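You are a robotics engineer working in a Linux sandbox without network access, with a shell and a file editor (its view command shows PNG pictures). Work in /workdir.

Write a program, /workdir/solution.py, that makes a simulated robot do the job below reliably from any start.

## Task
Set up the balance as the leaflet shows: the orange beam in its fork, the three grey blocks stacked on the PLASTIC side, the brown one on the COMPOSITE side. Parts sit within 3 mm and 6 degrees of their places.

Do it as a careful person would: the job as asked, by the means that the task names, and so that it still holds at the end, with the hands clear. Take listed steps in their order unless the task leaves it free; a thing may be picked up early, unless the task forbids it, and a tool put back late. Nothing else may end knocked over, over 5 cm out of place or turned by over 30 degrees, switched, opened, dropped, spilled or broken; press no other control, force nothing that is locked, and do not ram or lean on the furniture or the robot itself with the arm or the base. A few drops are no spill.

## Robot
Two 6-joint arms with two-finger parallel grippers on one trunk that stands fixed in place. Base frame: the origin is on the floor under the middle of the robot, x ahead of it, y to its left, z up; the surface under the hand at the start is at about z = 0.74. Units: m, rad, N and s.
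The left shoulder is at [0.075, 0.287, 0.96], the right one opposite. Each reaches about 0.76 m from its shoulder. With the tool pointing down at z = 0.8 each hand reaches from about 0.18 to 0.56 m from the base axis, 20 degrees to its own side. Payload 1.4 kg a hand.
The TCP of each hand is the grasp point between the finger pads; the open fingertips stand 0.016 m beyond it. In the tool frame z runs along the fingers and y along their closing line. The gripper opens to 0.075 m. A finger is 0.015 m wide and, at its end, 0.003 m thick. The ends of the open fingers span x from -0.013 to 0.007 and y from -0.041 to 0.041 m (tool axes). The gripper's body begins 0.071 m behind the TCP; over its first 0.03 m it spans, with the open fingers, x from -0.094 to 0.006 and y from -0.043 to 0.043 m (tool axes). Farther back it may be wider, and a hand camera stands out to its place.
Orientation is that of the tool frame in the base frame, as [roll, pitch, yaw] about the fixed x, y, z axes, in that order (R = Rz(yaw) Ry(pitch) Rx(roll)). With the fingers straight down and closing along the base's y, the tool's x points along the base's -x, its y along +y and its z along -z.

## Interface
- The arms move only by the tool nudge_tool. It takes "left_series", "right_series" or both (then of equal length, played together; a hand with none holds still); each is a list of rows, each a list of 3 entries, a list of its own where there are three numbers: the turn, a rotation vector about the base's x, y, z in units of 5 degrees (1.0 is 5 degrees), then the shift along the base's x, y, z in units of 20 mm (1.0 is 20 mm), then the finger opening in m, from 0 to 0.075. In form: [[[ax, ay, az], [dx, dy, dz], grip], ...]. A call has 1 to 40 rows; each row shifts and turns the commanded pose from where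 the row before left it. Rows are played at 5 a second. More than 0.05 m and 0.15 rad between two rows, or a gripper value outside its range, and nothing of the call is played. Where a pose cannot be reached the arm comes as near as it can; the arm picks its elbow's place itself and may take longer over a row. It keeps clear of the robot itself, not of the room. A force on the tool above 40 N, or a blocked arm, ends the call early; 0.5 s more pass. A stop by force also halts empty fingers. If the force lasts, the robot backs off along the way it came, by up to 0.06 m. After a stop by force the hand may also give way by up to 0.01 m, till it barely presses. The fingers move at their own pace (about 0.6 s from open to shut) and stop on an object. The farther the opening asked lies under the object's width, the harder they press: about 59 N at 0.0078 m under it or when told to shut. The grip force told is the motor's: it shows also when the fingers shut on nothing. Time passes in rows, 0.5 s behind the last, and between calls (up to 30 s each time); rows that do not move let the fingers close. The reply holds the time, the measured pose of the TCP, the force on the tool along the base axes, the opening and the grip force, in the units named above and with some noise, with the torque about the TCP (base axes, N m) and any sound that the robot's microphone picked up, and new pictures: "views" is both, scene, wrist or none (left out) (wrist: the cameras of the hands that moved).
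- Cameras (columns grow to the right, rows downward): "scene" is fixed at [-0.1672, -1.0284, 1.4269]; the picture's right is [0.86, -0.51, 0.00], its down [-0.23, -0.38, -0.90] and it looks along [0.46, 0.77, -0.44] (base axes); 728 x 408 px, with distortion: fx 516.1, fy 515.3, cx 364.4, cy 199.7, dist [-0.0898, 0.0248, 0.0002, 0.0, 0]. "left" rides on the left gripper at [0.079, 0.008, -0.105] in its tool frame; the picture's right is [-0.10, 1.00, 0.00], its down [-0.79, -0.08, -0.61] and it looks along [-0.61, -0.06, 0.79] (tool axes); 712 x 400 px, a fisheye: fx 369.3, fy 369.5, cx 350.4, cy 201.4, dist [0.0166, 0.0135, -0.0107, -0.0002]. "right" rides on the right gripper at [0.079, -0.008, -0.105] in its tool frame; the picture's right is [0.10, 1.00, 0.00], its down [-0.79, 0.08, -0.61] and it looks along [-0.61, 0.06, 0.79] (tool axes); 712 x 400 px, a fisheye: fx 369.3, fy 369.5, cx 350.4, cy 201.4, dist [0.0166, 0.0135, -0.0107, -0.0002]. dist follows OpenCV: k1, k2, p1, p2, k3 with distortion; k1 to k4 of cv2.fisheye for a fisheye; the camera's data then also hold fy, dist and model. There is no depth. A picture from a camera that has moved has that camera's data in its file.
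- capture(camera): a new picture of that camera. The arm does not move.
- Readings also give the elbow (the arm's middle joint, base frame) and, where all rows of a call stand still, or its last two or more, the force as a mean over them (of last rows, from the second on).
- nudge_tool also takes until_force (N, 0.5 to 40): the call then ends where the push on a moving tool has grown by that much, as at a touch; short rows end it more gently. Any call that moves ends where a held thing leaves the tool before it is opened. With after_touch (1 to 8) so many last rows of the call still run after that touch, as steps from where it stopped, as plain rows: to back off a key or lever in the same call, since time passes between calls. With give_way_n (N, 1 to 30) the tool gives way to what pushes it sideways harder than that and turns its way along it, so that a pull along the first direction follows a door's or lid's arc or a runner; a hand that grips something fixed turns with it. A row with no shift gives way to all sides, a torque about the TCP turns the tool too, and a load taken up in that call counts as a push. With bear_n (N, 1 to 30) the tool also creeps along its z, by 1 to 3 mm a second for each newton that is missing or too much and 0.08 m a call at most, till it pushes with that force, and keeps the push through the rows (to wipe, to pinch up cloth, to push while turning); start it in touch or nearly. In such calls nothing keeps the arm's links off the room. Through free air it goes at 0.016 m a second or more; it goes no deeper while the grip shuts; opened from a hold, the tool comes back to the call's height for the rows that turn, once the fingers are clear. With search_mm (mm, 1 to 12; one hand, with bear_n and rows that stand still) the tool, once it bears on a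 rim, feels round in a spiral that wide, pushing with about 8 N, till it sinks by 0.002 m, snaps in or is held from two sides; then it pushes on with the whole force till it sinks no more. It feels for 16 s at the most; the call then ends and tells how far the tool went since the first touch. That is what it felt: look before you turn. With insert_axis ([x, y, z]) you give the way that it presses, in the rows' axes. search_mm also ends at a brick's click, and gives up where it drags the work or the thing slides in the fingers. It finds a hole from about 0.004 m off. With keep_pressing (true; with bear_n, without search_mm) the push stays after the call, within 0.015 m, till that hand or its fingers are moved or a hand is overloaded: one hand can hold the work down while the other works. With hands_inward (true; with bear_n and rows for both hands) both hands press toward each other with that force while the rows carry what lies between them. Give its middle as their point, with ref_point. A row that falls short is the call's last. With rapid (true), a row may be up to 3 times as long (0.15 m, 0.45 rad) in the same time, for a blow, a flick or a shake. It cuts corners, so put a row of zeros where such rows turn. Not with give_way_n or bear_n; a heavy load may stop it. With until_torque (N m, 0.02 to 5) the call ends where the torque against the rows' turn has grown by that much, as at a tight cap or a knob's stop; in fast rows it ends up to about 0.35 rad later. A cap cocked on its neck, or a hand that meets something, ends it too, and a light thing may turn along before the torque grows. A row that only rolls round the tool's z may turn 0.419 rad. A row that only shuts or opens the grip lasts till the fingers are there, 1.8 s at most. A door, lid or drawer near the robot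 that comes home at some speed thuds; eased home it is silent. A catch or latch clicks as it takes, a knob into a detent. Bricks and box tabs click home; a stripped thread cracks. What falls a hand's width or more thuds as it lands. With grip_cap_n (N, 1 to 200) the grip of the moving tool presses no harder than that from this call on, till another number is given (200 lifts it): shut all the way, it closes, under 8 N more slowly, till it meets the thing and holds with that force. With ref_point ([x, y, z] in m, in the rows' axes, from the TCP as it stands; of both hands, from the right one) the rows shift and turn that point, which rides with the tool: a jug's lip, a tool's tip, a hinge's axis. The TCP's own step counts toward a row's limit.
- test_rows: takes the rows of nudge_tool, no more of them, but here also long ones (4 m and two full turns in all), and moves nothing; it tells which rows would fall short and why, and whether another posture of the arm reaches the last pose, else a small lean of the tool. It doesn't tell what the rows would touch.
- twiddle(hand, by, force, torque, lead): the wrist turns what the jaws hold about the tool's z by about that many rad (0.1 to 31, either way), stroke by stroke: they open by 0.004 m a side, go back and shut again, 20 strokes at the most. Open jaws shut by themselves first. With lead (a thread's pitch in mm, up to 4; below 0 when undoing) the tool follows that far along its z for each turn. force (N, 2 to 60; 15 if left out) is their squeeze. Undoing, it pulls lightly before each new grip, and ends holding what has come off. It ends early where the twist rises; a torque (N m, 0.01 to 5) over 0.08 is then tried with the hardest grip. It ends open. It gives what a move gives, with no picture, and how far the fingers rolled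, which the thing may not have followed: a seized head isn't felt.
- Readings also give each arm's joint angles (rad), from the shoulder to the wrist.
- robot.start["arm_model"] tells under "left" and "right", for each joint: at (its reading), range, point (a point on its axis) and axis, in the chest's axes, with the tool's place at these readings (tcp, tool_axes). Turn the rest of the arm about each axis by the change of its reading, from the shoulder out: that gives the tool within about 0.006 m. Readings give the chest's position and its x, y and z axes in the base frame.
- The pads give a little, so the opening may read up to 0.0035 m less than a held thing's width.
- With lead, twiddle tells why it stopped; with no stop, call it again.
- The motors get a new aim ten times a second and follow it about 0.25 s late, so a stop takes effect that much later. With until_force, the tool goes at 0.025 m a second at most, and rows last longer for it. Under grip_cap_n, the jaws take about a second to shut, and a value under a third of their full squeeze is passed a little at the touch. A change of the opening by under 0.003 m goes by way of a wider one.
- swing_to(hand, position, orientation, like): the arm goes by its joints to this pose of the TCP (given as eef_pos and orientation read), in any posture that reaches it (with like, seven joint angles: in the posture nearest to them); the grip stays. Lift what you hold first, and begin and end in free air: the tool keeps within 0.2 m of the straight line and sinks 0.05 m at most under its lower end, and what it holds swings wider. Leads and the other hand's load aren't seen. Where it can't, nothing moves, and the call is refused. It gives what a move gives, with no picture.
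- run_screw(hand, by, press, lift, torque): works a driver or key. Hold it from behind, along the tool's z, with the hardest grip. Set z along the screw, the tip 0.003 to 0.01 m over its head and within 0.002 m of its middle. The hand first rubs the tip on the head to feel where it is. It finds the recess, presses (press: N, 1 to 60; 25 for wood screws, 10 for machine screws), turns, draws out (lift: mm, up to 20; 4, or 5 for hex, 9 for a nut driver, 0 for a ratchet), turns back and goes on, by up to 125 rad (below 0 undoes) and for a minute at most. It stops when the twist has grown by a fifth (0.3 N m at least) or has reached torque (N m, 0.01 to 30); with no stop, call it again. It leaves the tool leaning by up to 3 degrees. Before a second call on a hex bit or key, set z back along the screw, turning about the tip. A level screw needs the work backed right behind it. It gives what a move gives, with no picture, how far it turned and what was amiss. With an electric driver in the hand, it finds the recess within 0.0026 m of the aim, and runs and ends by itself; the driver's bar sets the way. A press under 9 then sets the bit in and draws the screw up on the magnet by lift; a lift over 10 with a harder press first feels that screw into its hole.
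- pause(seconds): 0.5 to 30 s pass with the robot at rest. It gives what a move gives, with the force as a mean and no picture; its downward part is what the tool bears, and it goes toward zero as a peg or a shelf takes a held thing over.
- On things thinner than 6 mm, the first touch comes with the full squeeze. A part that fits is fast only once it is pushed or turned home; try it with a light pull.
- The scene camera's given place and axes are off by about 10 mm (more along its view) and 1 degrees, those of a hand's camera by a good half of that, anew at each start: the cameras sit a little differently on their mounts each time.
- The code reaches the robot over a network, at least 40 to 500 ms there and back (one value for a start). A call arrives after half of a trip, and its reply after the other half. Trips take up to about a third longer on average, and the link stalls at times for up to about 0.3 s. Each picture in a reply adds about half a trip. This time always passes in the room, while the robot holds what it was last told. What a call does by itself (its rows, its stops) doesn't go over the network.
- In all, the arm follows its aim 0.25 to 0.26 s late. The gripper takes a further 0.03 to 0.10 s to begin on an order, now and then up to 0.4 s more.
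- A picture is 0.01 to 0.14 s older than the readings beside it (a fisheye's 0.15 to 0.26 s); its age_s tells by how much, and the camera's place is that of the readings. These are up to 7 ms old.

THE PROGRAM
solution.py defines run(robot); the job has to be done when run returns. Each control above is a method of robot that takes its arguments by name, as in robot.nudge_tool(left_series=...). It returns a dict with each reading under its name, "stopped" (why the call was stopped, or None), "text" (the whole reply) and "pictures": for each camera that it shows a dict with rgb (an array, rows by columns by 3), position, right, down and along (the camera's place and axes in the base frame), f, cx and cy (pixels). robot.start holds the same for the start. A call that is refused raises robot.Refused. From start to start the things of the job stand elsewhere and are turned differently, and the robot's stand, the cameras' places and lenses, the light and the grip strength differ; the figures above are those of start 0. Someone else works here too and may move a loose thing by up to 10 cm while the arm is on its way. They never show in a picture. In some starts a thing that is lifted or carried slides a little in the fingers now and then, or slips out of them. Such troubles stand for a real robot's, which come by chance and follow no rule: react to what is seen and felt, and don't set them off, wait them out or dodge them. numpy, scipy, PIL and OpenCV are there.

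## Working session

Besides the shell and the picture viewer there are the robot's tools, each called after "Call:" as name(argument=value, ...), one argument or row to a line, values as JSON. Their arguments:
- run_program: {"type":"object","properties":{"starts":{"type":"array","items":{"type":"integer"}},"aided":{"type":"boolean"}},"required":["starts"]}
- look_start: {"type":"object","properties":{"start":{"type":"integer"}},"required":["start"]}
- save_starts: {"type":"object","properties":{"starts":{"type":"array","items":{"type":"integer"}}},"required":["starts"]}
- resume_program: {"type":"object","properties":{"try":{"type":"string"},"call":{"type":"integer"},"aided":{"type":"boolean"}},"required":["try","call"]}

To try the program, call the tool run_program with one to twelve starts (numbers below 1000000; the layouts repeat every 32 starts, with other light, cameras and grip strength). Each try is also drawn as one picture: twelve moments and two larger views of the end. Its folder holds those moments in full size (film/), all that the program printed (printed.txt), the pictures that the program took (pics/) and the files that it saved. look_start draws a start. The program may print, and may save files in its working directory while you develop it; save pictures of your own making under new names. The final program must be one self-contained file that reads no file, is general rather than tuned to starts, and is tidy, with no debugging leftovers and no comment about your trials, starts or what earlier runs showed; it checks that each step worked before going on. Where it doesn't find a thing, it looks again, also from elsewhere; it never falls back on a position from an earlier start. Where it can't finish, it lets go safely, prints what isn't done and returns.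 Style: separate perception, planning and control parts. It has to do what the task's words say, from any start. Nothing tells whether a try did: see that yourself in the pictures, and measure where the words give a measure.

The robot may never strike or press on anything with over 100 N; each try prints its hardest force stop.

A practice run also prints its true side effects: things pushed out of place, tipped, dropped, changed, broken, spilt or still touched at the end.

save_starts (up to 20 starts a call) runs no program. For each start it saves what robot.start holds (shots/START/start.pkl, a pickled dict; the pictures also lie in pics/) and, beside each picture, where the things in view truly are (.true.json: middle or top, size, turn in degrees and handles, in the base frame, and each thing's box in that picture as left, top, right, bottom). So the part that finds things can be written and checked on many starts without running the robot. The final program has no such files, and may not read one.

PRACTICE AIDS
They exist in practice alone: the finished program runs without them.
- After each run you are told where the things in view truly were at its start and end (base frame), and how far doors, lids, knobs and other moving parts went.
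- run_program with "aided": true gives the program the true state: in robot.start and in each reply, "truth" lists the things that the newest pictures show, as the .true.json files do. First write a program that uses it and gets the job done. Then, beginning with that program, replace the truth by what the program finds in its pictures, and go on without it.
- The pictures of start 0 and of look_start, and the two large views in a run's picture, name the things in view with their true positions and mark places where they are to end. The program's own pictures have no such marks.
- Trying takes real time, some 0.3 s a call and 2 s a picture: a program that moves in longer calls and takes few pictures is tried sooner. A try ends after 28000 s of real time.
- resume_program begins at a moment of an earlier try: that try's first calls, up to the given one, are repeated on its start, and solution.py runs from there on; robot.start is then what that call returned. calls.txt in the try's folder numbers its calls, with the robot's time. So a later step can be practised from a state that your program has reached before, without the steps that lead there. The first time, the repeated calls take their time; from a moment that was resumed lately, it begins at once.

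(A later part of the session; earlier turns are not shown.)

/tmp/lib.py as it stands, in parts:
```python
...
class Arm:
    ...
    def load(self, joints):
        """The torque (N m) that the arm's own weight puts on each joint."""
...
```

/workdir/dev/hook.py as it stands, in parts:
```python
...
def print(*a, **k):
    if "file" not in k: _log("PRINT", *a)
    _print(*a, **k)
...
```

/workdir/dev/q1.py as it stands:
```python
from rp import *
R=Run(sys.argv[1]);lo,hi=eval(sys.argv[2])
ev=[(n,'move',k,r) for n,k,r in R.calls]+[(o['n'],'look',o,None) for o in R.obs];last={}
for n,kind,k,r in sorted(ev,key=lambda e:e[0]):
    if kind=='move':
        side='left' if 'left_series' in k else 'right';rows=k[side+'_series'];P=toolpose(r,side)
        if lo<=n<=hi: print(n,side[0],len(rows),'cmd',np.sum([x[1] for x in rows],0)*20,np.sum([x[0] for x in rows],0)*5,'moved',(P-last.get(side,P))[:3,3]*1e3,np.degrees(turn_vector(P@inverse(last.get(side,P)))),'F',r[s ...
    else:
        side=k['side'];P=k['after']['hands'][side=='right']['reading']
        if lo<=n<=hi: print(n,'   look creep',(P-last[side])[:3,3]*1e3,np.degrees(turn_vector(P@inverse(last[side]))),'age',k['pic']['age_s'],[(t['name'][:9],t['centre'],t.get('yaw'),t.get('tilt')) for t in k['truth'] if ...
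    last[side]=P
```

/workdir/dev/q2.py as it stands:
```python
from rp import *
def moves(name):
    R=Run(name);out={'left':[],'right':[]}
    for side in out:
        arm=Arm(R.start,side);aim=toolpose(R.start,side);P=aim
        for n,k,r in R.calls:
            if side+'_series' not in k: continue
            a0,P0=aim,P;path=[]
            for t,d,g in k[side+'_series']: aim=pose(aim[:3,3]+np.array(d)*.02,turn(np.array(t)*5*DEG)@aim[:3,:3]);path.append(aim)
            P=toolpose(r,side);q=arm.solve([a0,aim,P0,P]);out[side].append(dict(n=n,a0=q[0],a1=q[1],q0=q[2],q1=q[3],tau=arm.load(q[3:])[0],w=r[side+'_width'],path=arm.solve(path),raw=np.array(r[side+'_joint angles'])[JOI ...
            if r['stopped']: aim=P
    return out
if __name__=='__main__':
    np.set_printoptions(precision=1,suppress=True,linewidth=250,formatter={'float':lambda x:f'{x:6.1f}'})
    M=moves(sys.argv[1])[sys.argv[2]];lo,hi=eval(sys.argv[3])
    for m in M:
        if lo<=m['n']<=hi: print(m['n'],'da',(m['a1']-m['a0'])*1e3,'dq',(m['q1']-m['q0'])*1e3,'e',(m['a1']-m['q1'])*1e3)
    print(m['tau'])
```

View /workdir/start0/pics/000_scene.png

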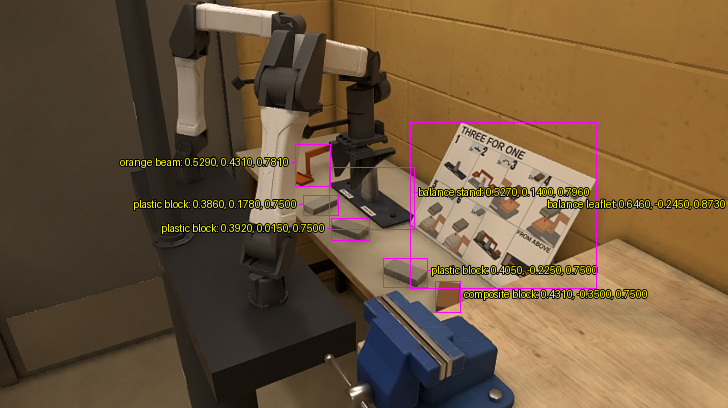

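```bash
cd /workdir && python dev/rp.py 012_start10 "[85,90,100,110,113,118]" && python dev/q1.py 012_start10 83,123 | cut -c1-220
```

```text
83 r 11 cmd [ 34.     3.51 -87.65] [ 0.12 -0.06 -0.37] moved [ 30.85   1.18 -87.58] [-0.13  0.65 -1.61] F [-7.2, -3.4, -1.0] w 0.0443
84 r 3 cmd [ 3.24  2.77 -0.72] [ 0.18 -0.39  0.44] moved [4.9 2.6 0.2] [ 0.39 -0.84 -0.05] F [-7.6, -2.7, 0.3] w 0.0443
85    look creep [0.61 0.32 0.27] [ 0.03 -0.06  0.05] age 0.212 [('orange be', [0.627, 0.09, 0.807], -90.0, 0)]
86 r 5 cmd [ -1.37   1.31 -16.19] [-0.02  0.11  0.57] moved [  2.59   1.88 -11.27] [ 0.24 -0.54  0.83] F [0.9, 0.4, 0.8] w 0.0443
87 r 3 cmd [-3.49 -0.23 -5.06] [-0.14  0.37  0.16] moved [-3.6 -1.1 -8.9] [-0.2   0.42 -0.  ] F [2.0, 0.8, -0.5] w 0.0443
88 r 2 cmd [-0.62  0.61  2.24] [-0.04  0.17  0.16] moved [-0.3  0.3  0. ] [-0.09  0.06  0.22] F [1.6, 0.5, 0.1] w 0.0443
89 r 2 cmd [-0.39  0.36  2.24] [-0.    0.13  0.06] moved [-0.2  0.4  0.2] [0. 0. 0.] F [3.6, 1.7, -1.5] w 0.0443
90    look creep [ 0.44 -0.02  0.5 ] [-0.05 -0.06  0.05] age 0.235 [('orange be', [0.627, 0.09, 0.807], -90.0, 0)]
91 r 2 cmd [-2.3   1.    1.94] [0.16 0.29 0.05] moved [-3.74 -0.08 -2.  ] [0.01 0.98 0.28] F [1.6, 0.1, -1.5] w 0.0443
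92 r 3 cmd [0.57 1.02 3.81] [ 0.16 -0.2  -0.09] moved [-2.  -0.4 -0.9] [-0.29  0.48 -0.01] F [-1.1, -0.7, -1.7] w 0.0443
93 r 3 cmd [2.11 1.35 4.84] [ 0.3  -0.44 -0.09] moved [-0.2  0.2  2.1] [ 0.09 -0.01 -0.05] F [-3.2, -1.4, -2.8] w 0.0443
94 r 3 cmd [2.26 1.2  2.74] [ 0.26 -0.44 -0.07] moved [2.  0.6 2.7] [ 0.12 -0.24 -0.01] F [-3.5, -1.7, -0.5] w 0.0443
95    look creep [0.3  0.21 0.25] [ 0.03 -0.06  0.03] age 0.216 [('orange be', [0.627, 0.091, 0.808], -90.0, 2)]
96 r 4 cmd [ 0.48  2.02 -1.95] [ 0.79 -2.55 -1.56] moved [ 0.7   0.69 -8.75] [ 0.77 -1.43 -1.23] F [7.9, 3.0, -3.0] w 0.0443
97 r 3 cmd [0.04 1.38 5.63] [ 0.35 -1.11 -0.52] moved [0.2 2.  7.6] [ 0.14 -1.74 -0.66] F [4.4, 1.7, -2.1] w 0.0443
98 r 2 cmd [-0.2  -0.05 -1.  ] [ 0.29 -0.04 -0.18] moved [-0.2  0.5 -0.3] [ 0.12 -0.07 -0.06] F [6.9, 3.8, -2.4] w 0.0443
99 r 2 cmd [-0.06 -0.42 -0.78] [ 0.23 -0.   -0.15] moved [-2.3 -1.1 -1.8] [ 0.09  0.05 -0.21] F [-5.9, -3.2, -2.9] w 0.0443
100    look creep [0.84 0.46 0.68] [ 0.04 -0.11  0.05] age 0.221 [('orange be', [0.627, 0.09, 0.807], -90.0, 0)]
101 r 3 cmd [-1.02  0.02  2.89] [-0.71 -0.91 -0.96] moved [ 0.16 -0.66  1.52] [-0.24 -0.78 -0.93] F [1.7, 0.4, -2.1] w 0.0443
102 r 2 cmd [-1.17  0.58  1.61] [-0.59 -0.41 -0.37] moved [-0.4  1.1  1.7] [-0.6  -0.61 -0.45] F [3.0, 2.1, -2.4] w 0.0443
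103 r 2 cmd [-0.92 -0.14  0.25] [-0.29 -0.1  -0.14] moved [-0.5 -0.1  0.5] [-0.11  0.13 -0.06] F [1.5, 0.8, -3.4] w 0.0443
104 r 2 cmd [-0.54 -0.05 -0.11] [-0.23 -0.17 -0.11] moved [ 0.2 -0.4  0.8] [-0.21 -0.26 -0.21] F [6.6, 2.4, -1.9] w 0.0443
105    look creep [0.49 0.38 0.1 ] [ 0.03 -0.09  0.07] age 0.223 [('orange be', [0.627, 0.09, 0.807], -90.0, 0)]
106 r 4 cmd [0.45 0.14 0.12] [ 0.38 -0.38  2.73] moved [-2.19  0.72 -0.8 ] [ 0.07 -0.15  1.93] F [4.5, 3.0, -2.7] w 0.0443
107 r 2 cmd [ 2.1  -0.12  0.7 ] [ 0.35 -0.29  0.8 ] moved [2.  0.2 0.9] [ 0.23 -0.31  0.63] F [3.1, 3.2, -3.2] w 0.0443
108 r 2 cmd [ 0.58 -0.34 -0.02] [ 0.23 -0.14  0.43] moved [ 0.2  1.  -0.1] [ 0.18 -0.42  0.71] F [6.0, 4.2, -2.3] w 0.0443
109 r 2 cmd [ 0.39 -1.2   0.  ] [0.14 0.07 0.08] moved [ 0.1 -0.2  0.1] [0.01 0.11 0.06] F [5.7, 3.8, -2.0] w 0.0443
110    look creep [0.68 0.35 0.19] [ 0.02 -0.09  0.  ] age 0.226 [('orange be', [0.627, 0.09, 0.807], -90.0, 0)]
111 r 3 cmd [ 0.44 -4.22 -0.  ] [ 0.26 -0.02  0.41] moved [-0.78 -3.85  0.21] [0.6  0.33 0.36] F [6.4, 3.7, -3.0] w 0.0443
112 r 2 cmd [ 1.06 -1.2  -0.11] [-0.03 -0.19  0.23] moved [ 1.2 -1.7 -0.5] [ 0.19 -0.3   0.31] F [4.9, 3.2, -2.6] w 0.0443
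113    look creep [0.38 0.22 0.5 ] [-0.02 -0.02 -0.07] age 0.242 [('orange be', [0.627, 0.09, 0.807], -90.0, 0)]
114 r 3 cmd [ 0.46  0.35 -6.14] [-0.07  0.04  0.  ] moved [1.92 0.98 0.4 ] [ 0.35 -0.53 -0.03] F [3.5, 2.3, -0.5] w 0.0443
115 r 3 cmd [-1.02 -0.41 -6.68] [-0.25  0.3   0.02] moved [-0.2 -0.5 -1.6] [-0.31 -0.15  0.36] F [-1.4, -0.6, -0.8] w 0.0443
116 r 3 cmd [-0.88 -0.05 -5.12] [-0.1   0.37 -0.16] moved [0.8 0.9 0.2] [ 0.28 -0.19  0.1 ] F [-1.8, 0.1, -0.7] w 0.0443
117 r 3 cmd [-1.49 -0.76 -5.38] [-0.24  0.47 -0.21] moved [-0.6 -0.3 -1.1] [-0.16  0.07 -0.1 ] F [-2.3, -2.0, 0.4] w 0.0443
118    look creep [0.87 0.01 0.35] [ 0.01 -0.09 -0.01] age 0.214 [('orange be', [0.627, 0.09, 0.807], -90.0, 0)]
119 r 2 cmd [-2.33 -0.62 -0.11] [-0.25  0.42 -0.49] moved [-3.47 -1.31 -2.05] [-0.25  0.8  -0.27] F [-1.5, -1.8, -0.3] w 0.0443
120 r 2 cmd [0.33 0.42 1.54] [-0.13  0.02 -0.36] moved [ 0.4 -0.7 -0.8] [-0.09 -0.11 -0.25] F [1.5, 1.2, -0.4] w 0.0443
121 r 2 cmd [0.02 0.98 2.13] [-0.08  0.08 -0.23] moved [-1.4  2.4 -0.4] [ 0.01  0.11 -0.  ] F [-8.1, -6.6, 0.6] w 0.0443
122 r 2 cmd [ 1.08 -0.82  2.44] [-0.09  0.02 -0.23] moved [ 0.7 -1.2  3.6] [-0.19  0.25 -0.42] F [-3.6, -2.3, -1.0] w 0.0443
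123    look creep [ 0.96 -0.28  0.16] [ 0.01 -0.08 -0.03] age 0.226 [('orange be', [0.627, 0.09, 0.807], -90.0, 1)]
```

View /tmp/a.png

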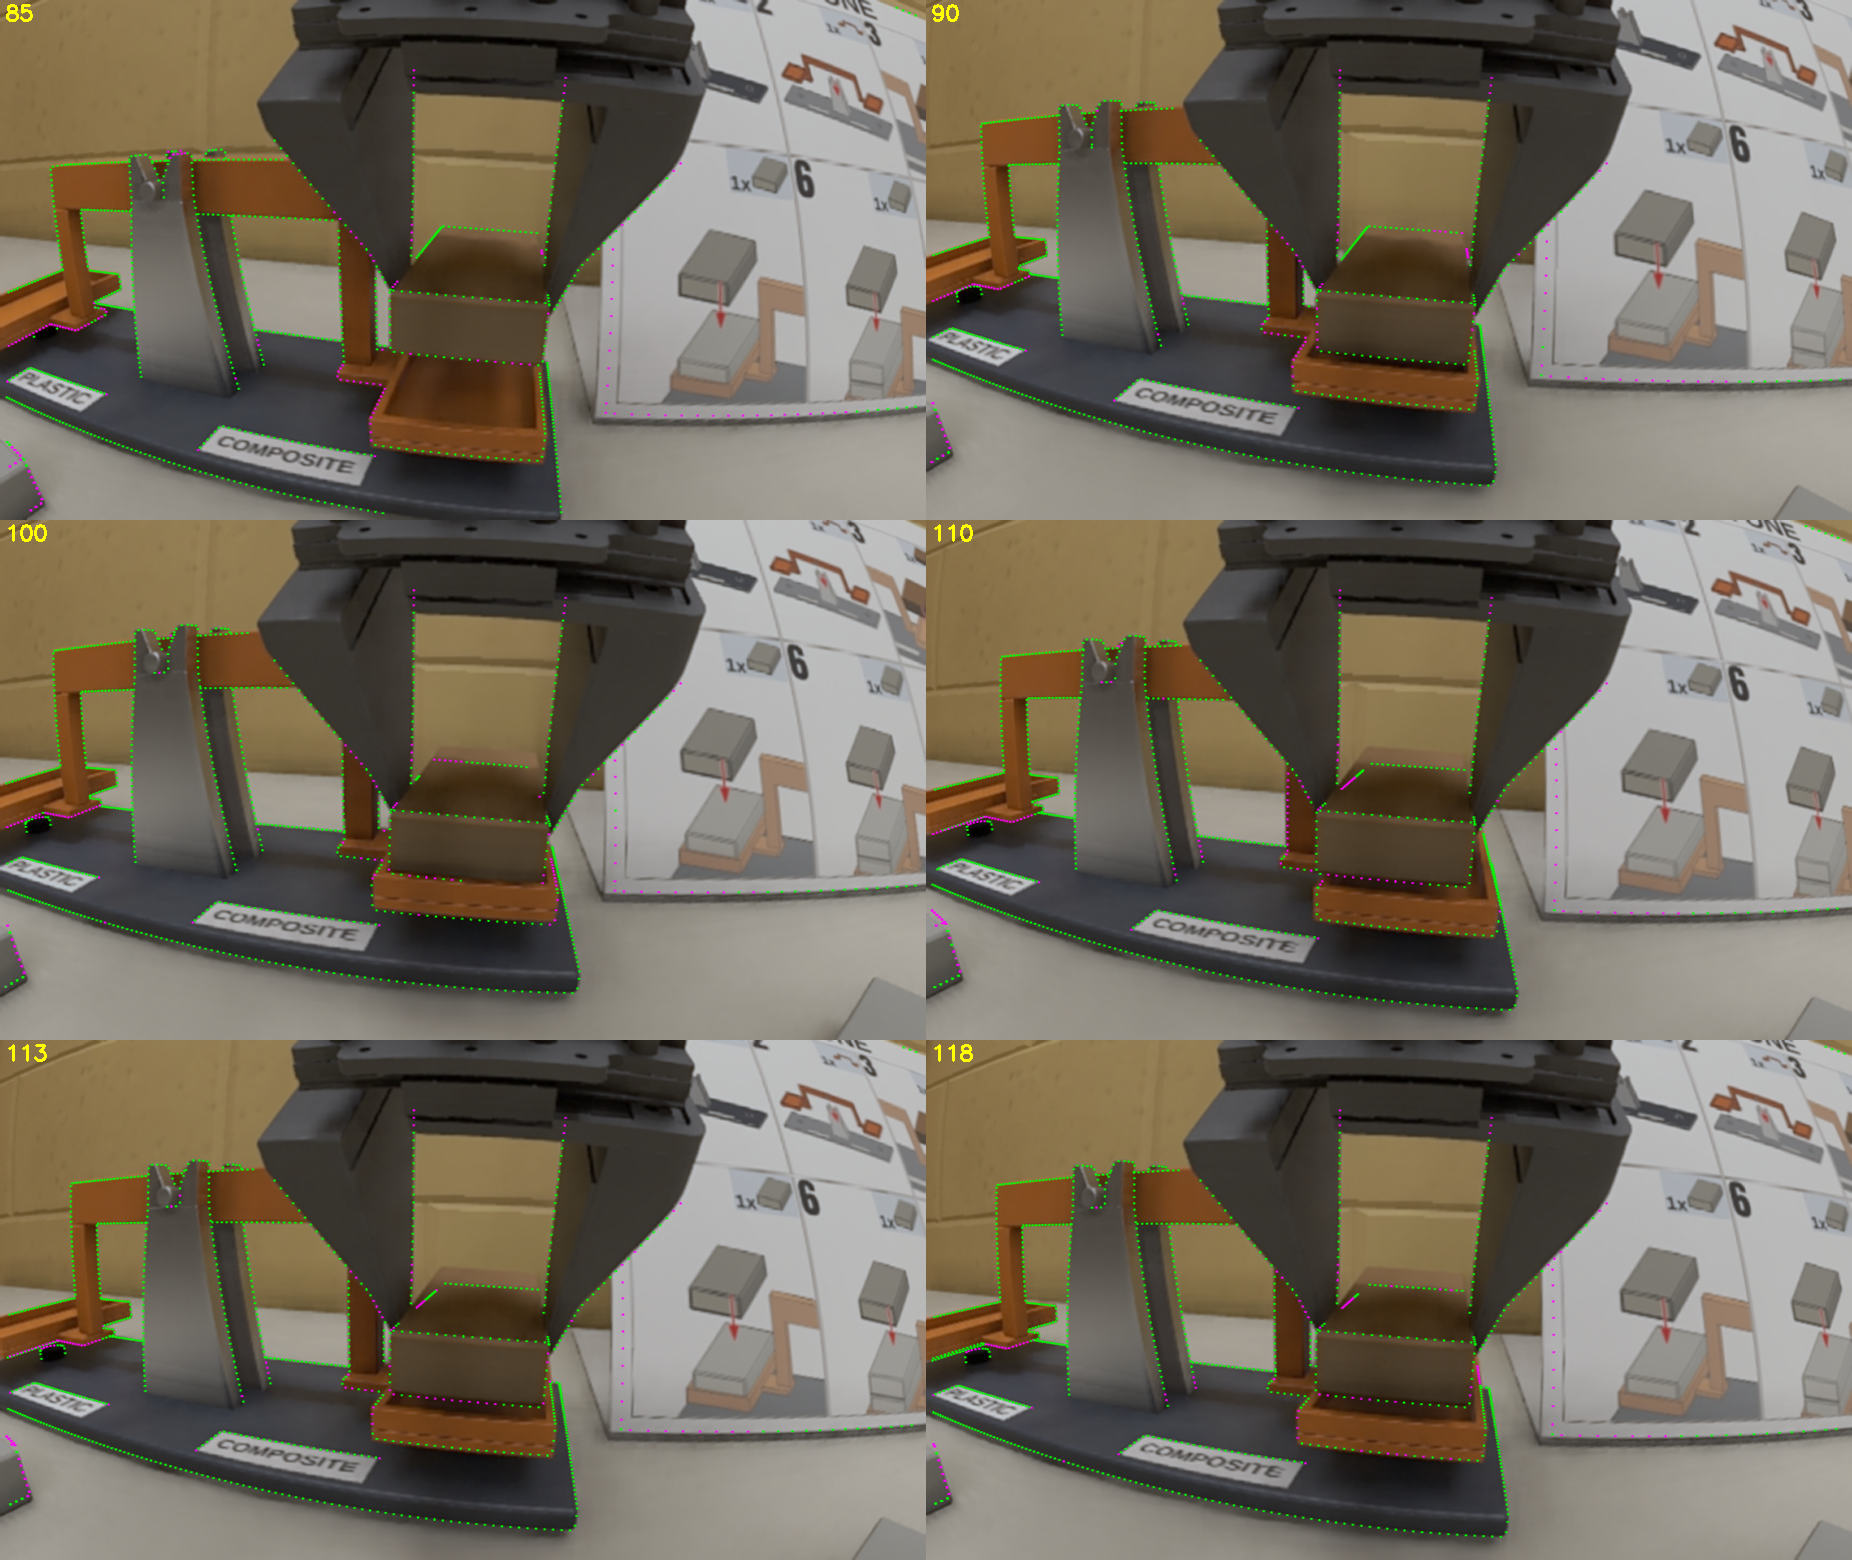

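```bash
cd /workdir && python dev/q2.py 012_start10 right 77,175 | cut -c1-220
```

```text
77 da [   0.0  -55.5  -12.8   68.4    0.0    0.0] dq [  -0.9  -17.5   -5.8   63.1    1.2    0.7] e [  -4.8  -22.9  -11.7    4.4   -2.4   -5.0]
78 da [   1.5  -31.1  -27.3   35.9    1.6   -0.6] dq [  -0.9  -27.3  -27.6   51.5   -1.2   -0.4] e [  -2.3  -26.7  -11.5  -11.1    0.4   -5.2]
79 da [   1.9   -5.2    2.7  -17.4    1.7   -0.2] dq [   0.8   -6.5   -1.4   -8.6    0.3   -0.3] e [  -1.2  -25.3   -7.3  -19.9    1.8   -5.1]
81 da [-133.4  115.5 -651.0  587.1  183.3  256.5] dq [-127.9   82.2 -639.6  569.6  172.5  239.7] e [  -6.7    8.0  -18.8   -2.4   12.5   11.8]
83 da [ -24.9  226.7  -67.4 -165.3  -11.9  -14.9] dq [ -24.5  226.8  -74.2 -140.6    0.8    5.1] e [  -7.2    8.0  -12.0  -27.1   -0.2   -8.1]
84 da [   0.9   14.8  -22.0   -1.8   -3.7   -5.9] dq [   0.3   13.3  -19.6   -9.7    1.5    0.5] e [  -6.6    9.5  -14.5  -19.2   -5.4  -14.5]
86 da [   1.9   16.1   33.7  -49.7   -5.3   -6.4] dq [  -0.8   18.9   13.6  -47.7   -8.7  -14.1] e [  -3.9    6.7    5.6  -21.2   -2.0   -6.7]
87 da [   2.1   -3.8   24.9  -14.2   -1.2   -0.1] dq [   1.3    0.1   32.6  -24.2    0.4    1.4] e [  -3.1    2.8   -2.0  -11.2   -3.6   -8.2]
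88 da [   1.0   -2.0   -6.6   11.2   -1.7   -1.1] dq [   0.5    0.4   -1.3    1.7   -1.2   -3.2] e [  -2.6    0.5   -7.4   -1.7   -4.0   -6.1]
89 da [   0.5   -1.9   -6.4   10.5   -1.2    0.3] dq [   0.8   -0.1   -0.6    0.9    0.5    0.7] e [  -3.0   -1.3  -13.2    7.9   -5.7   -6.6]
91 da [   2.1   -7.8    5.2    6.6   -3.2    4.0] dq [  -0.0    0.1   -0.8   15.0   -9.2   -0.7] e [  -0.8   -9.2   -7.1   -0.5    0.3   -1.9]
92 da [   1.1   -3.7   -6.6    6.6    1.0    2.8] dq [   1.3    1.1   -2.5   11.4    1.3    1.0] e [  -1.0  -13.9  -11.3   -5.3    0.1   -0.1]
93 da [   0.2   -1.7  -12.5    5.4    0.3    2.1] dq [   0.2   -4.0   -0.6    4.2   -0.6    1.6] e [  -0.9  -11.6  -23.1   -4.0    0.9    0.4]
94 da [   0.0    1.8  -10.7    0.3    0.5    1.1] dq [  -0.8    2.6  -14.1    6.7   -0.2   -0.5] e [  -0.2  -12.4  -19.8  -10.4    1.6    2.0]
96 da [   9.1  -30.1   87.3  -96.4   29.7   23.7] dq [   3.1   -7.1   60.6  -77.9   14.0   20.1] e [   5.8  -35.4    7.0  -28.9   17.3    5.6]
97 da [   4.6  -19.9   25.1  -22.9   11.8    8.3] dq [   8.2  -28.5   37.7  -34.5   22.0    8.8] e [   2.2  -26.8   -5.6  -17.2    7.2    5.1]
98 da [  -0.6   -1.7    8.1   -8.1   -1.5    4.7] dq [   0.8   -0.9    3.6   -4.3    0.1    2.3] e [   0.9  -27.6   -1.2  -21.0    5.6    7.5]
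99 da [  -1.2   -1.4    6.3   -5.9   -1.7    3.4] dq [   0.3   -8.9   24.4  -14.3    0.9    4.5] e [  -0.6  -20.1  -19.3  -12.6    3.0    6.4]
101 da [   8.7  -10.9   14.8   -9.2   30.6    7.7] dq [   3.9   -6.5   10.0  -12.7   20.2    9.1] e [   4.2  -24.5  -14.4   -9.2   13.4    4.9]
102 da [   6.5   -4.8    4.7   -0.4   17.8    1.9] dq [   7.4   -2.9    2.2   -2.3   20.8    3.4] e [   3.2  -26.4  -11.9   -7.2   10.4    3.3]
103 da [   2.5   -3.0    4.9   -0.8    7.2    0.4] dq [   0.6   -0.4   -2.8    6.4    1.4    1.0] e [   5.1  -29.0   -4.2  -14.4   16.2    2.8]
104 da [   2.1   -2.0    5.2   -3.7    6.4   -0.1] dq [   1.2   -2.2    2.7   -2.5    7.3    0.6] e [   6.0  -28.8   -1.7  -15.6   15.4    2.2]
106 da [  -7.9  -15.9   37.1  -44.4  -38.4  -42.8] dq [  -1.1  -14.4   34.9  -35.0  -21.8  -30.4] e [  -0.8  -30.3    0.5  -25.1   -1.2  -10.2]
107 da [  -5.1   -1.4    4.3  -14.3  -14.7  -12.9] dq [  -3.3   -0.5    1.2  -10.8   -9.6  -11.2] e [  -2.6  -31.2    3.6  -28.6   -6.4  -11.9]
108 da [  -2.9   -3.0    8.2  -11.2   -8.8   -6.4] dq [  -0.0   -5.0   14.9  -21.0   -7.1  -10.7] e [  -5.6  -29.2   -3.1  -18.8   -8.1   -7.7]
109 da [  -3.4   -1.7    3.0   -2.0   -5.3   -1.7] dq [  -0.9    0.8   -2.9    3.5   -2.1   -0.8] e [  -8.0  -31.6    2.7  -24.3  -11.3   -8.6]
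111 da [  -9.6  -10.8   22.2  -16.8  -14.3  -10.1] dq [  -9.9  -11.6   20.5  -12.2  -19.2   -5.5] e [  -7.7  -30.8    4.4  -28.9   -6.4  -13.2]
112 da [  -3.0   -0.8    4.0   -7.6   -3.3   -6.8] dq [  -4.8   -3.7   12.9  -17.6   -6.8   -7.9] e [  -6.0  -27.9   -4.5  -19.0   -2.9  -12.1]
114 da [   0.4   12.8    0.8  -12.5    0.8   -0.3] dq [   0.0    2.3   -2.5  -10.5    0.9    1.8] e [  -5.6  -17.4   -1.1  -21.0   -3.0  -14.3]
115 da [   0.6   10.4    4.6   -8.5    1.1   -0.8] dq [   0.1    0.2    7.4   -9.7    0.5   -8.8] e [  -5.1   -7.3   -3.9  -19.9   -2.3   -6.2]
116 da [   0.7    9.8   -1.2   -0.9    1.1    3.8] dq [  -0.3    0.6    0.5   -6.4   -3.3    0.2] e [  -4.2    1.9   -5.6  -14.4    2.1   -2.6]
117 da [   0.6    8.5    1.0    0.7    2.6    3.5] dq [   0.9    0.9    1.7   -0.0    3.1    0.7] e [  -4.5    9.4   -6.3  -13.7    1.6    0.1]
119 da [   2.5   -2.7    0.6   13.1    7.6    8.4] dq [   0.3   -0.2    0.2   14.4    1.5    5.6] e [  -2.3    6.9   -5.9  -15.0    7.7    3.0]
120 da [   1.8    1.7  -10.7   12.0    6.7    5.1] dq [  -0.2    1.5    1.1   -3.0    4.5    1.7] e [  -0.2    7.1  -17.7   -0.1    9.9    6.4]
121 da [   2.4    0.8  -11.8   14.2    4.7    4.7] dq [   5.0    1.7   -3.0    4.2    2.4    4.7] e [  -2.8    6.1  -26.5   10.0   12.3    6.4]
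122 da [  -1.4   -0.1  -10.7   12.2    2.6    1.3] dq [  -1.4   -0.9  -16.4   24.0    4.5    4.3] e [  -2.8    7.0  -20.7   -1.8   10.4    3.4]
124 da [   9.6   16.7  -31.6   30.4   35.0   37.9] dq [   4.1   12.7  -28.8   28.1   35.4   38.1] e [   2.6   11.0  -23.6    0.5   10.1    3.3]
125 da [   5.2    8.1  -11.7    8.4    6.7    6.0] dq [   3.4    6.2   -9.2    6.5    2.3    3.1] e [   4.5   12.9  -26.0    2.4   14.4    6.2]
126 da [   2.7    4.0   -6.1    5.0    5.0    3.9] dq [   1.8    3.0   -0.5   -2.1    1.1    1.4] e [   5.5   13.9  -31.7    9.5   18.3    8.6]
128 da [  -2.1  -14.1   29.0  -27.1  -26.5  -29.7] dq [   2.6    1.3   -2.4   -0.2   -3.9   -8.1] e [   0.8   -1.4   -0.3  -17.4   -4.3  -13.0]
129 da [  -4.1  -11.7   22.7  -21.4  -22.7  -22.4] dq [  -2.6   -0.4   21.5  -16.7  -24.0  -24.6] e [  -0.7  -12.7    0.9  -22.1   -3.1  -10.8]
130 da [  -2.4  -10.1   -1.3    0.7   -5.6   -4.1] dq [  -2.2   -0.9    1.1   -1.5   -7.4   -2.5] e [  -1.0  -21.9   -1.5  -19.9   -1.3  -12.4]
131 da [  -1.4   -9.5   -1.9    1.4   -1.9   -2.9] dq [   0.3   -2.3    7.2   -8.9    0.6   -5.0] e [  -2.7  -29.2  -10.7   -9.7   -3.9  -10.3]
133 da [  -7.6  -12.4   10.3  -10.9  -18.5    3.7] dq [  -3.2   -8.9    4.6   -4.3  -16.5    0.4] e [  -7.1  -32.6   -4.9  -16.3   -5.9   -7.0]
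134 da [  -5.5   -3.9    4.6   -7.8   -6.7    1.3] dq [  -5.0   -0.8   -0.3   -1.6   -5.0    0.8] e [  -7.7  -35.7   -0.0  -22.5   -7.6   -6.5]
135 da [  -2.1   -3.9    6.2   -7.9   -3.6    1.5] dq [  -1.4   -7.4    7.1  -13.6   -3.3    0.5] e [  -8.3  -32.2   -0.9  -16.8   -7.8   -5.5]
136 da [  -1.3   -1.6    9.1   -6.1   -1.8    1.2] dq [  -0.3   -4.5   16.3  -10.9   -0.7    0.1] e [  -9.3  -29.3   -8.1  -12.0   -9.0   -4.5]
138 da [  -1.5   -3.9    8.4   -5.7   -2.0    2.2] dq [  -4.0   -2.1    1.1    0.5  -10.5   -0.3] e [  -6.8  -31.0   -0.7  -18.2   -0.6   -2.0]
140 da [   0.7    0.9    1.4   -1.3    6.3    4.2] dq [   0.5   -0.4    1.4   -1.9    3.0   -0.2] e [  -6.5  -29.8   -0.7  -17.6    2.8    2.4]
141 da [   0.6    1.9   -1.5    0.3    5.4    4.1] dq [  -0.2   -0.0    5.8   -9.0    2.2    3.7] e [  -5.8  -27.8   -8.0   -8.4    6.0    2.7]
142 da [   0.8    1.5   -4.4    5.3    4.4    2.4] dq [   0.5   -0.9    1.6    3.8    6.4    1.0] e [  -5.5  -25.5  -14.0   -6.9    4.0    4.2]
143 da [   1.0    3.3   -8.3    5.2    1.4    2.4] dq [   0.3    0.3    0.3   -1.0   -1.1   -1.3] e [  -4.8  -22.4  -22.6   -0.7    6.5    7.9]
145 da [   9.8   22.6  -21.9   14.9   39.2   39.5] dq [   4.7   -0.7  -13.5   11.1   33.9   40.1] e [   0.3    0.9  -31.0    3.2   11.8    7.3]
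146 da [   4.7   21.9   -3.5   -5.4    8.6    6.0] dq [   2.2    9.8   -4.6    2.7   10.6    5.7] e [   2.8   13.0  -29.9   -4.9    9.8    7.6]
147 da [   3.8   15.2   -6.7    0.6    3.3    3.5] dq [   5.4   22.4  -17.7    2.4    6.9    5.1] e [   1.2    5.8  -18.9   -6.7    6.2    6.0]
148 da [   0.1   -1.9    2.6    4.6   -0.9    0.3] dq [  -0.2    0.7   -2.2    1.8   -1.5    0.1] e [   1.6    3.2  -14.2   -3.9    6.8    6.2]
150 da [  -7.9  -26.1   46.4  -39.2  -56.1  -40.3] dq [  -1.9   -2.5   30.8  -30.0  -34.5  -20.7] e [  -4.3  -20.3    1.4  -13.2  -14.7  -13.4]
151 da [  -5.4  -20.9    7.3    0.9  -24.0  -16.6] dq [  -5.7   -9.4   11.5   -4.3  -20.8  -18.1] e [  -4.0  -31.8   -2.8   -8.0  -18.0  -12.0]
152 da [  -1.4  -12.6   -2.8    4.9   -9.2   -2.9] dq [  -2.0   -9.5    0.1    3.5  -12.4   -4.5] e [  -3.4  -34.9   -5.7   -6.6  -14.7  -10.4]
153 da [  -0.8   -5.4    2.7   -5.0   -3.2   -1.3] dq [  -1.0   -6.2    1.1   -1.9  -14.5   -3.9] e [  -3.2  -34.1   -4.1   -9.7   -3.4   -7.8]
155 da [   5.9   16.2  -34.5   32.2   59.2   55.3] dq [   4.4   -0.7  -22.2   33.7   49.4   40.8] e [  -1.7  -17.2  -16.4  -11.3    6.5    6.8]
156 da [   0.7   15.1  -15.8    3.5   11.9   12.6] dq [  -0.2    0.6  -20.3    0.6   11.9   14.5] e [  -0.8   -2.6  -11.9   -8.4    6.5    4.9]
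157 da [   1.2   13.7   12.6  -14.3    4.5    4.5] dq [   0.1    3.7   12.5  -11.0    0.3    0.9] e [   0.4    7.4  -11.7  -11.7   10.8    8.5]
158 da [   1.1   10.3   -1.8    1.0    4.3    4.1] dq [   1.1    5.8    3.1   -6.1    5.5    3.0] e [   0.4   11.8  -16.6   -4.6    9.6    9.6]
160 da [   2.0  -16.0   29.5  -13.2  -20.0  -43.1] dq [   1.2    2.1   20.3  -13.6   -7.2  -20.1] e [   1.2   -6.2   -7.4   -4.2   -3.2  -13.4]
161 da [   1.4  -11.4   -2.8   11.6  -11.7  -24.4] dq [   2.1   -1.1    1.6    8.3  -11.0  -21.0] e [   0.5  -16.6  -11.8   -0.9   -3.9  -16.8]
162 da [   0.5   -7.7  -13.1   15.5   -1.2   -8.2] dq [   0.2   -0.7  -14.4   24.9   -1.6  -13.3] e [   0.8  -23.6  -10.5  -10.3   -3.5  -11.8]
163 da [   0.4   -4.3   -7.2    1.1   -0.2   -1.6] dq [  -0.6   -1.9   -3.0    1.9   -0.9   -0.0] e [   1.8  -26.0  -14.7  -11.2   -2.8  -13.4]
165 da [  11.9    2.7  -29.0   41.5   51.5   43.8] dq [   9.5   -2.0  -21.1   26.2   34.9   20.0] e [   4.2  -21.3  -22.6    4.0   13.8   10.4]
166 da [   4.4    3.6   -9.2   15.6   22.8   22.1] dq [   3.3   -0.0  -12.1   21.3   23.4   26.6] e [   5.3  -17.6  -19.7   -1.6   13.2    5.9]
167 da [   1.9    3.5    0.2   -0.2    5.4    3.1] dq [   0.8   -0.5    0.3   -0.7   -1.2    0.3] e [   6.4  -13.7  -19.8   -1.2   19.8    8.6]
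168 da [   1.2    3.5    0.5   -0.3    5.8    2.6] dq [   3.2   -0.2   -0.5    8.4   13.0    3.5] e [   4.4  -10.0  -18.7   -9.9   12.7    7.7]
170 da [   0.1    1.2    1.3   -1.2    2.1    6.3] dq [   1.4    1.5   -3.8    0.2    3.1   11.8] e [   3.2  -10.2  -13.7  -11.2   11.6    2.1]
171 da [  -0.7    1.1    1.3   -0.4    0.8    0.3] dq [   0.0   -0.2   -0.1    0.3    0.0    0.0] e [   2.5   -9.0  -12.2  -11.9   12.5    2.5]
172 da [  -0.7    1.2    1.4   -0.6    0.8    0.3] dq [   0.1   -0.2    0.3   -2.4    0.6    0.5] e [   1.8   -7.6  -11.1  -10.0   12.7    2.3]
173 da [  -0.7    0.9    2.4   -0.1    0.5    0.1] dq [   0.4   -0.2    3.2   -1.3    2.5   -0.6] e [   0.7   -6.6  -11.9   -8.9   10.8    2.9]
175 da [ -15.7  -16.8   42.2  -51.7  -66.9  -78.6] dq [  -6.5    0.1   39.0  -47.9  -50.6  -60.4] e [  -8.5  -23.5   -8.7  -12.6   -5.5  -15.2]
[   0.0   11.0    4.7    0.8   -0.1   -0.0]
```

```bash
cd /workdir && cat > dev/q4.py <<'E'
from q2 import *
np.set_printoptions(precision=1,suppress=True,linewidth=250,formatter={'float':lambda x:f'{x:6.1f}'})
M=moves(sys.argv[1])[sys.argv[2]];lo,hi=eval(sys.argv[3]);p=None
for m in M:
    if lo<=m['n']<=hi: print(m['n'],len(m['path']),'da',(m['a1']-m['a0'])*1e3,'draw',(m['raw']-p)*1e3,'ik-raw',(m['q1']-m['raw'])*1e3, 'e',(m['a1']-m['raw'])*1e3)
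    p=m['raw']
print(m['raw'])
E
python dev/q4.py 012_start10 right 83,135; python - <<'E'
import pickle
d=pickle.load(open('/workdir/runs/012_start10/dev.pkl','rb'))
print(d['calls'][80][2]['text'])
E
```

```text
83 11 da [ -24.9  226.7  -67.4 -165.3  -11.9  -14.9] draw [ -25.0  225.0  -70.0 -145.0    0.0    5.0] ik-raw [  -0.1   -0.5    0.2    1.1   -0.3   -0.2] e [  -7.3    7.5  -11.8  -26.0   -0.4   -8.4]
84 3 da [   0.9   14.8  -22.0   -1.8   -3.7   -5.9] draw [   0.0   14.0  -22.0   -9.0    0.0    0.0] ik-raw [   0.2   -1.2    2.6    0.4    1.3    0.2] e [  -6.4    8.3  -11.9  -18.8   -4.1  -14.2]
86 5 da [   1.9   16.1   33.7  -49.7   -5.3   -6.4] draw [   0.0   19.0   15.0  -49.0   -7.0  -13.0] ik-raw [  -0.6   -1.3    1.2    1.7   -0.4   -0.9] e [  -4.5    5.4    6.8  -19.5   -2.4   -7.6]
87 3 da [   2.1   -3.8   24.9  -14.2   -1.2   -0.1] draw [   0.0    2.0   28.0  -20.0    0.0    1.0] ik-raw [   0.7   -3.2    5.8   -2.5    0.0   -0.5] e [  -2.4   -0.4    3.7  -13.7   -3.6   -8.7]
88 2 da [   1.0   -2.0   -6.6   11.2   -1.7   -1.1] draw [   2.0    0.0    2.0    1.0   -2.0   -3.0] ik-raw [  -0.8   -2.8    2.5   -1.8    0.8   -0.7] e [  -3.4   -2.3   -4.9   -3.5   -3.2   -6.8]
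89 2 da [   0.5   -1.9   -6.4   10.5   -1.2    0.3] draw [   0.0   -2.0    0.0    0.0    0.0    0.0] ik-raw [   0.0   -1.0    1.9   -0.9    1.3    0.0] e [  -2.9   -2.3  -11.3    7.0   -4.4   -6.5]
91 2 da [   2.1   -7.8    5.2    6.6   -3.2    4.0] draw [   0.0    0.0    0.0   14.0   -8.0    0.0] ik-raw [   0.0   -0.9    1.1    0.1    0.0   -0.6] e [  -0.8  -10.1   -6.1   -0.4    0.4   -2.5]
92 3 da [   1.1   -3.7   -6.6    6.6    1.0    2.8] draw [   0.0    0.0    0.0   11.0    0.0    0.0] ik-raw [   1.3    0.2   -1.4    0.5    1.3    0.3] e [   0.4  -13.7  -12.7   -4.7    1.4    0.3]
93 3 da [   0.2   -1.7  -12.5    5.4    0.3    2.1] draw [   2.0   -2.0   -7.0    8.0    0.0    2.0] ik-raw [  -0.5   -1.8    5.0   -3.3    0.8   -0.0] e [  -1.4  -13.4  -18.2   -7.3    1.7    0.3]
94 3 da [   0.0    1.8  -10.7    0.3    0.5    1.1] draw [  -2.0    0.0   -9.0    2.0    0.0    0.0] ik-raw [   0.8    0.7   -0.1    1.4    0.5   -0.5] e [   0.6  -11.6  -19.8   -9.0    2.2    1.5]
96 4 da [   9.1  -30.1   87.3  -96.4   29.7   23.7] draw [   4.0   -3.0   56.0  -75.0   15.0   20.0] ik-raw [  -0.1   -3.3    4.5   -1.5   -0.5   -0.4] e [   5.7  -38.7   11.5  -30.4   16.8    5.2]
97 3 da [   4.6  -19.9   25.1  -22.9   11.8    8.3] draw [   8.0  -32.0   42.0  -37.0   21.0    7.0] ik-raw [   0.1    0.2    0.2    1.0    0.5    1.4] e [   2.3  -26.6   -5.4  -16.2    7.7    6.5]
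98 2 da [  -0.6   -1.7    8.1   -8.1   -1.5    4.7] draw [   0.0    0.0    4.0   -5.0    2.0    4.0] ik-raw [   0.9   -0.7   -0.1    1.7   -1.5   -0.2] e [   1.7  -28.2   -1.3  -19.3    4.2    7.2]
99 2 da [  -1.2   -1.4    6.3   -5.9   -1.7    3.4] draw [   0.0   -8.0   22.0  -12.0   -2.0    3.0] ik-raw [   1.1   -1.6    2.3   -0.6    1.5    1.2] e [   0.5  -21.7  -17.0  -13.2    4.4    7.6]
101 3 da [   8.7  -10.9   14.8   -9.2   30.6    7.7] draw [   6.0   -5.0    9.0  -10.0   21.0   11.0] ik-raw [  -1.0   -3.1    3.2   -3.3    0.7   -0.6] e [   3.2  -27.6  -11.2  -12.4   14.1    4.2]
102 2 da [   6.5   -4.8    4.7   -0.4   17.8    1.9] draw [   7.0   -4.0    2.0   -2.0   21.0    3.0] ik-raw [  -0.6   -2.0    3.4   -3.6    0.5   -0.2] e [   2.6  -28.3   -8.4  -10.8   10.9    3.1]
103 2 da [   2.5   -3.0    4.9   -0.8    7.2    0.4] draw [   0.0   -2.0    0.0    2.0    4.0    0.0] ik-raw [   0.0   -0.3    0.6    0.8   -2.1    0.7] e [   5.1  -29.3   -3.6  -13.5   14.1    3.5]
104 2 da [   2.1   -2.0    5.2   -3.7    6.4   -0.1] draw [   1.0   -3.0    5.0   -4.0    5.0    0.0] ik-raw [   0.2    0.5   -1.7    2.4    0.1    1.3] e [   6.2  -28.3   -3.4  -13.2   15.5    3.5]
106 4 da [  -7.9  -15.9   37.1  -44.4  -38.4  -42.8] draw [  -1.0  -12.0   31.0  -31.0  -23.0  -29.0] ik-raw [   0.1   -1.9    2.2   -1.6    1.3   -0.1] e [  -0.7  -32.2    2.7  -26.7    0.1  -10.3]
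107 2 da [  -5.1   -1.4    4.3  -14.3  -14.7  -12.9] draw [  -4.0    0.0    2.0  -13.0   -9.0  -11.0] ik-raw [   0.8   -2.4    1.4    0.6    0.8   -0.3] e [  -1.8  -33.6    5.0  -28.0   -5.6  -12.2]
108 2 da [  -2.9   -3.0    8.2  -11.2   -8.8   -6.4] draw [   0.0   -4.0   11.0  -17.0   -7.0  -10.0] ik-raw [   0.8   -3.4    5.3   -3.4    0.6   -1.0] e [  -4.7  -32.6    2.2  -22.2   -7.4   -8.7]
109 2 da [  -3.4   -1.7    3.0   -2.0   -5.3   -1.7] draw [   0.0   -2.0    0.0    0.0   -1.0   -2.0] ik-raw [  -0.1   -0.7    2.5    0.2   -0.4    0.2] e [  -8.1  -32.3    5.2  -24.2  -11.7   -8.3]
111 3 da [  -9.6  -10.8   22.2  -16.8  -14.3  -10.1] draw [ -10.0  -10.0   22.0  -12.0  -19.0   -5.0] ik-raw [   0.0   -2.3    1.0   -0.0   -0.6   -0.3] e [  -7.7  -33.1    5.4  -29.0   -7.0  -13.5]
112 2 da [  -3.0   -0.8    4.0   -7.6   -3.3   -6.8] draw [  -4.0   -4.0   11.0  -14.0   -7.0   -7.0] ik-raw [  -0.8   -2.0    2.9   -3.6   -0.4   -1.2] e [  -6.8  -29.8   -1.6  -22.6   -3.3  -13.3]
114 3 da [   0.4   12.8    0.8  -12.5    0.8   -0.3] draw [   0.0    2.0    0.0  -14.0    0.0    0.0] ik-raw [  -0.8   -1.6    0.3   -0.1    0.5    0.7] e [  -6.4  -19.1   -0.8  -21.1   -2.5  -13.6]
115 3 da [   0.6   10.4    4.6   -8.5    1.1   -0.8] draw [   0.0    0.0    7.0  -12.0    1.0   -9.0] ik-raw [  -0.6   -1.4    0.7    2.3   -0.1    0.9] e [  -5.8   -8.7   -3.2  -17.6   -2.4   -5.4]
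116 3 da [   0.7    9.8   -1.2   -0.9    1.1    3.8] draw [  -2.0    0.0    2.0   -6.0   -1.0    0.0] ik-raw [   1.1   -0.8   -0.8    1.9   -2.4    1.0] e [  -3.1    1.1   -6.4  -12.5   -0.2   -1.6]
117 3 da [   0.6    8.5    1.0    0.7    2.6    3.5] draw [   2.0    2.0    0.0    0.0    1.0    2.0] ik-raw [  -0.0   -1.8    0.9    1.9   -0.2   -0.2] e [  -4.5    7.6   -5.4  -11.9    1.4   -0.1]
119 2 da [   2.5   -2.7    0.6   13.1    7.6    8.4] draw [   0.0    0.0    0.0   14.0    0.0    5.0] ik-raw [   0.2   -2.1    1.1    2.3    1.2    0.3] e [  -2.0    4.9   -4.8  -12.7    9.0    3.3]
120 2 da [   1.8    1.7  -10.7   12.0    6.7    5.1] draw [   0.0    2.0    0.0    0.0    4.0    2.0] ik-raw [  -0.0   -2.5    2.2   -0.7    1.7    0.0] e [  -0.2    4.5  -15.5   -0.8   11.6    6.5]
121 2 da [   2.4    0.8  -11.8   14.2    4.7    4.7] draw [   5.0    0.0   -2.0    4.0    3.0    3.0] ik-raw [  -0.0   -0.8    1.2   -0.5    1.1    1.7] e [  -2.8    5.4  -25.3    9.5   13.3    8.1]
122 2 da [  -1.4   -0.1  -10.7   12.2    2.6    1.3] draw [  -1.0    0.0  -16.0   23.0    6.0    6.0] ik-raw [  -0.4   -1.7    0.8    0.5   -0.4    0.0] e [  -3.2    5.3  -20.0   -1.3   10.0    3.4]
124 4 da [   9.6   16.7  -31.6   30.4   35.0   37.9] draw [   3.0   14.0  -31.0   31.0   34.0   38.0] ik-raw [   0.7   -3.0    3.0   -2.5    0.9    0.1] e [   3.4    8.0  -20.5   -2.0   11.0    3.3]
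125 2 da [   5.2    8.1  -11.7    8.4    6.7    6.0] draw [   4.0    5.0   -6.0    2.0    2.0    2.0] ik-raw [   0.1   -1.8   -0.2    2.0    1.3    1.1] e [   4.6   11.1  -26.2    4.4   15.7    7.4]
126 2 da [   2.7    4.0   -6.1    5.0    5.0    3.9] draw [   1.0    3.0   -3.0    0.0    0.0    1.0] ik-raw [   0.9   -1.8    2.3   -0.1    2.4    1.6] e [   6.3   12.1  -29.3    9.5   20.7   10.2]
128 3 da [  -2.1  -14.1   29.0  -27.1  -26.5  -29.7] draw [   4.0    0.0    0.0   -2.0   -2.0   -7.0] ik-raw [  -0.5   -0.5   -0.0    1.8    0.5    0.5] e [   0.3   -2.0   -0.3  -15.6   -3.8  -12.5]
129 3 da [  -4.1  -11.7   22.7  -21.4  -22.7  -22.4] draw [  -4.0    0.0   21.0  -16.0  -24.0  -24.0] ik-raw [   0.9   -1.0    0.5    1.0    0.5   -0.1] e [   0.1  -13.7    1.5  -21.1   -2.5  -10.9]
130 3 da [  -2.4  -10.1   -1.3    0.7   -5.6   -4.1] draw [  -1.0    0.0    0.0   -2.0   -7.0   -2.0] ik-raw [  -0.3   -1.9    1.7    1.6    0.2   -0.6] e [  -1.3  -23.7    0.2  -18.3   -1.2  -13.0]
131 3 da [  -1.4   -9.5   -1.9    1.4   -1.9   -2.9] draw [   0.0   -1.0    3.0   -3.0    2.0   -5.0] ik-raw [   0.0   -3.1    5.9   -4.3   -1.2   -0.6] e [  -2.7  -32.3   -4.8  -14.0   -5.1  -10.9]
133 3 da [  -7.6  -12.4   10.3  -10.9  -18.5    3.7] draw [  -2.0   -9.0    7.0   -7.0  -16.0    0.0] ik-raw [  -1.1   -3.0    3.5   -1.6   -1.7   -0.2] e [  -8.3  -35.7   -1.5  -17.9   -7.6   -7.2]
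134 2 da [  -5.5   -3.9    4.6   -7.8   -6.7    1.3] draw [  -7.0   -2.0    0.0   -2.0   -7.0    0.0] ik-raw [   0.9   -1.9    3.1   -1.2    0.3    0.6] e [  -6.8  -37.6    3.1  -23.7   -7.3   -5.9]
135 2 da [  -2.1   -3.9    6.2   -7.9   -3.6    1.5] draw [   0.0   -9.0   13.0  -19.0   -3.0    0.0] ik-raw [  -0.5   -0.3   -2.8    4.2   -0.0    1.1] e [  -8.8  -32.5   -3.7  -12.6   -7.9   -4.4]
[   0.5    1.1    1.0    0.5    1.9    0.5]
time_s: 191.3
left_eef_pos: [0.2997, 0.3852, 0.9991]
left_orientation: [-3.135, -0.05, -3.126]
left_wrist_force: [0.5, 1.2, -0.4]
left_moment: [-0.01, -0.04, 0.06]
left_width: 0.0708
left_finger_force: 0.0
left_joint angles: [-0.29, 0.14, 0.0, 1.609, 1.443, 1.578, -0.274]
left_elbow: [0.1155, 0.3141, 1.2229]
right_eef_pos: [0.5985, -0.0334, 0.8093]
right_orientation: [3.023, 0.74, 3.06]
right_wrist_force: [4.9, 3.2, -2.6]
right_moment: [-0.05, 0.01, -0.07]
right_width: 0.0443
right_finger_force: 52.7
right_joint angles: [0.506, 0.984, 0.0, 1.187, 0.269, 1.847, 0.44]
right_elbow: [0.2699, -0.1849, 1.1036]
right joints allow a turn about the tool's z of: [1.571, -2.443]
chest position: [0.0002, 0.0001, 0.9598]
chest axes: [[1.0, 0.0, 0.0], [0.0, 1.0, 0.0], [0.0, 0.0, 1.0]]
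```

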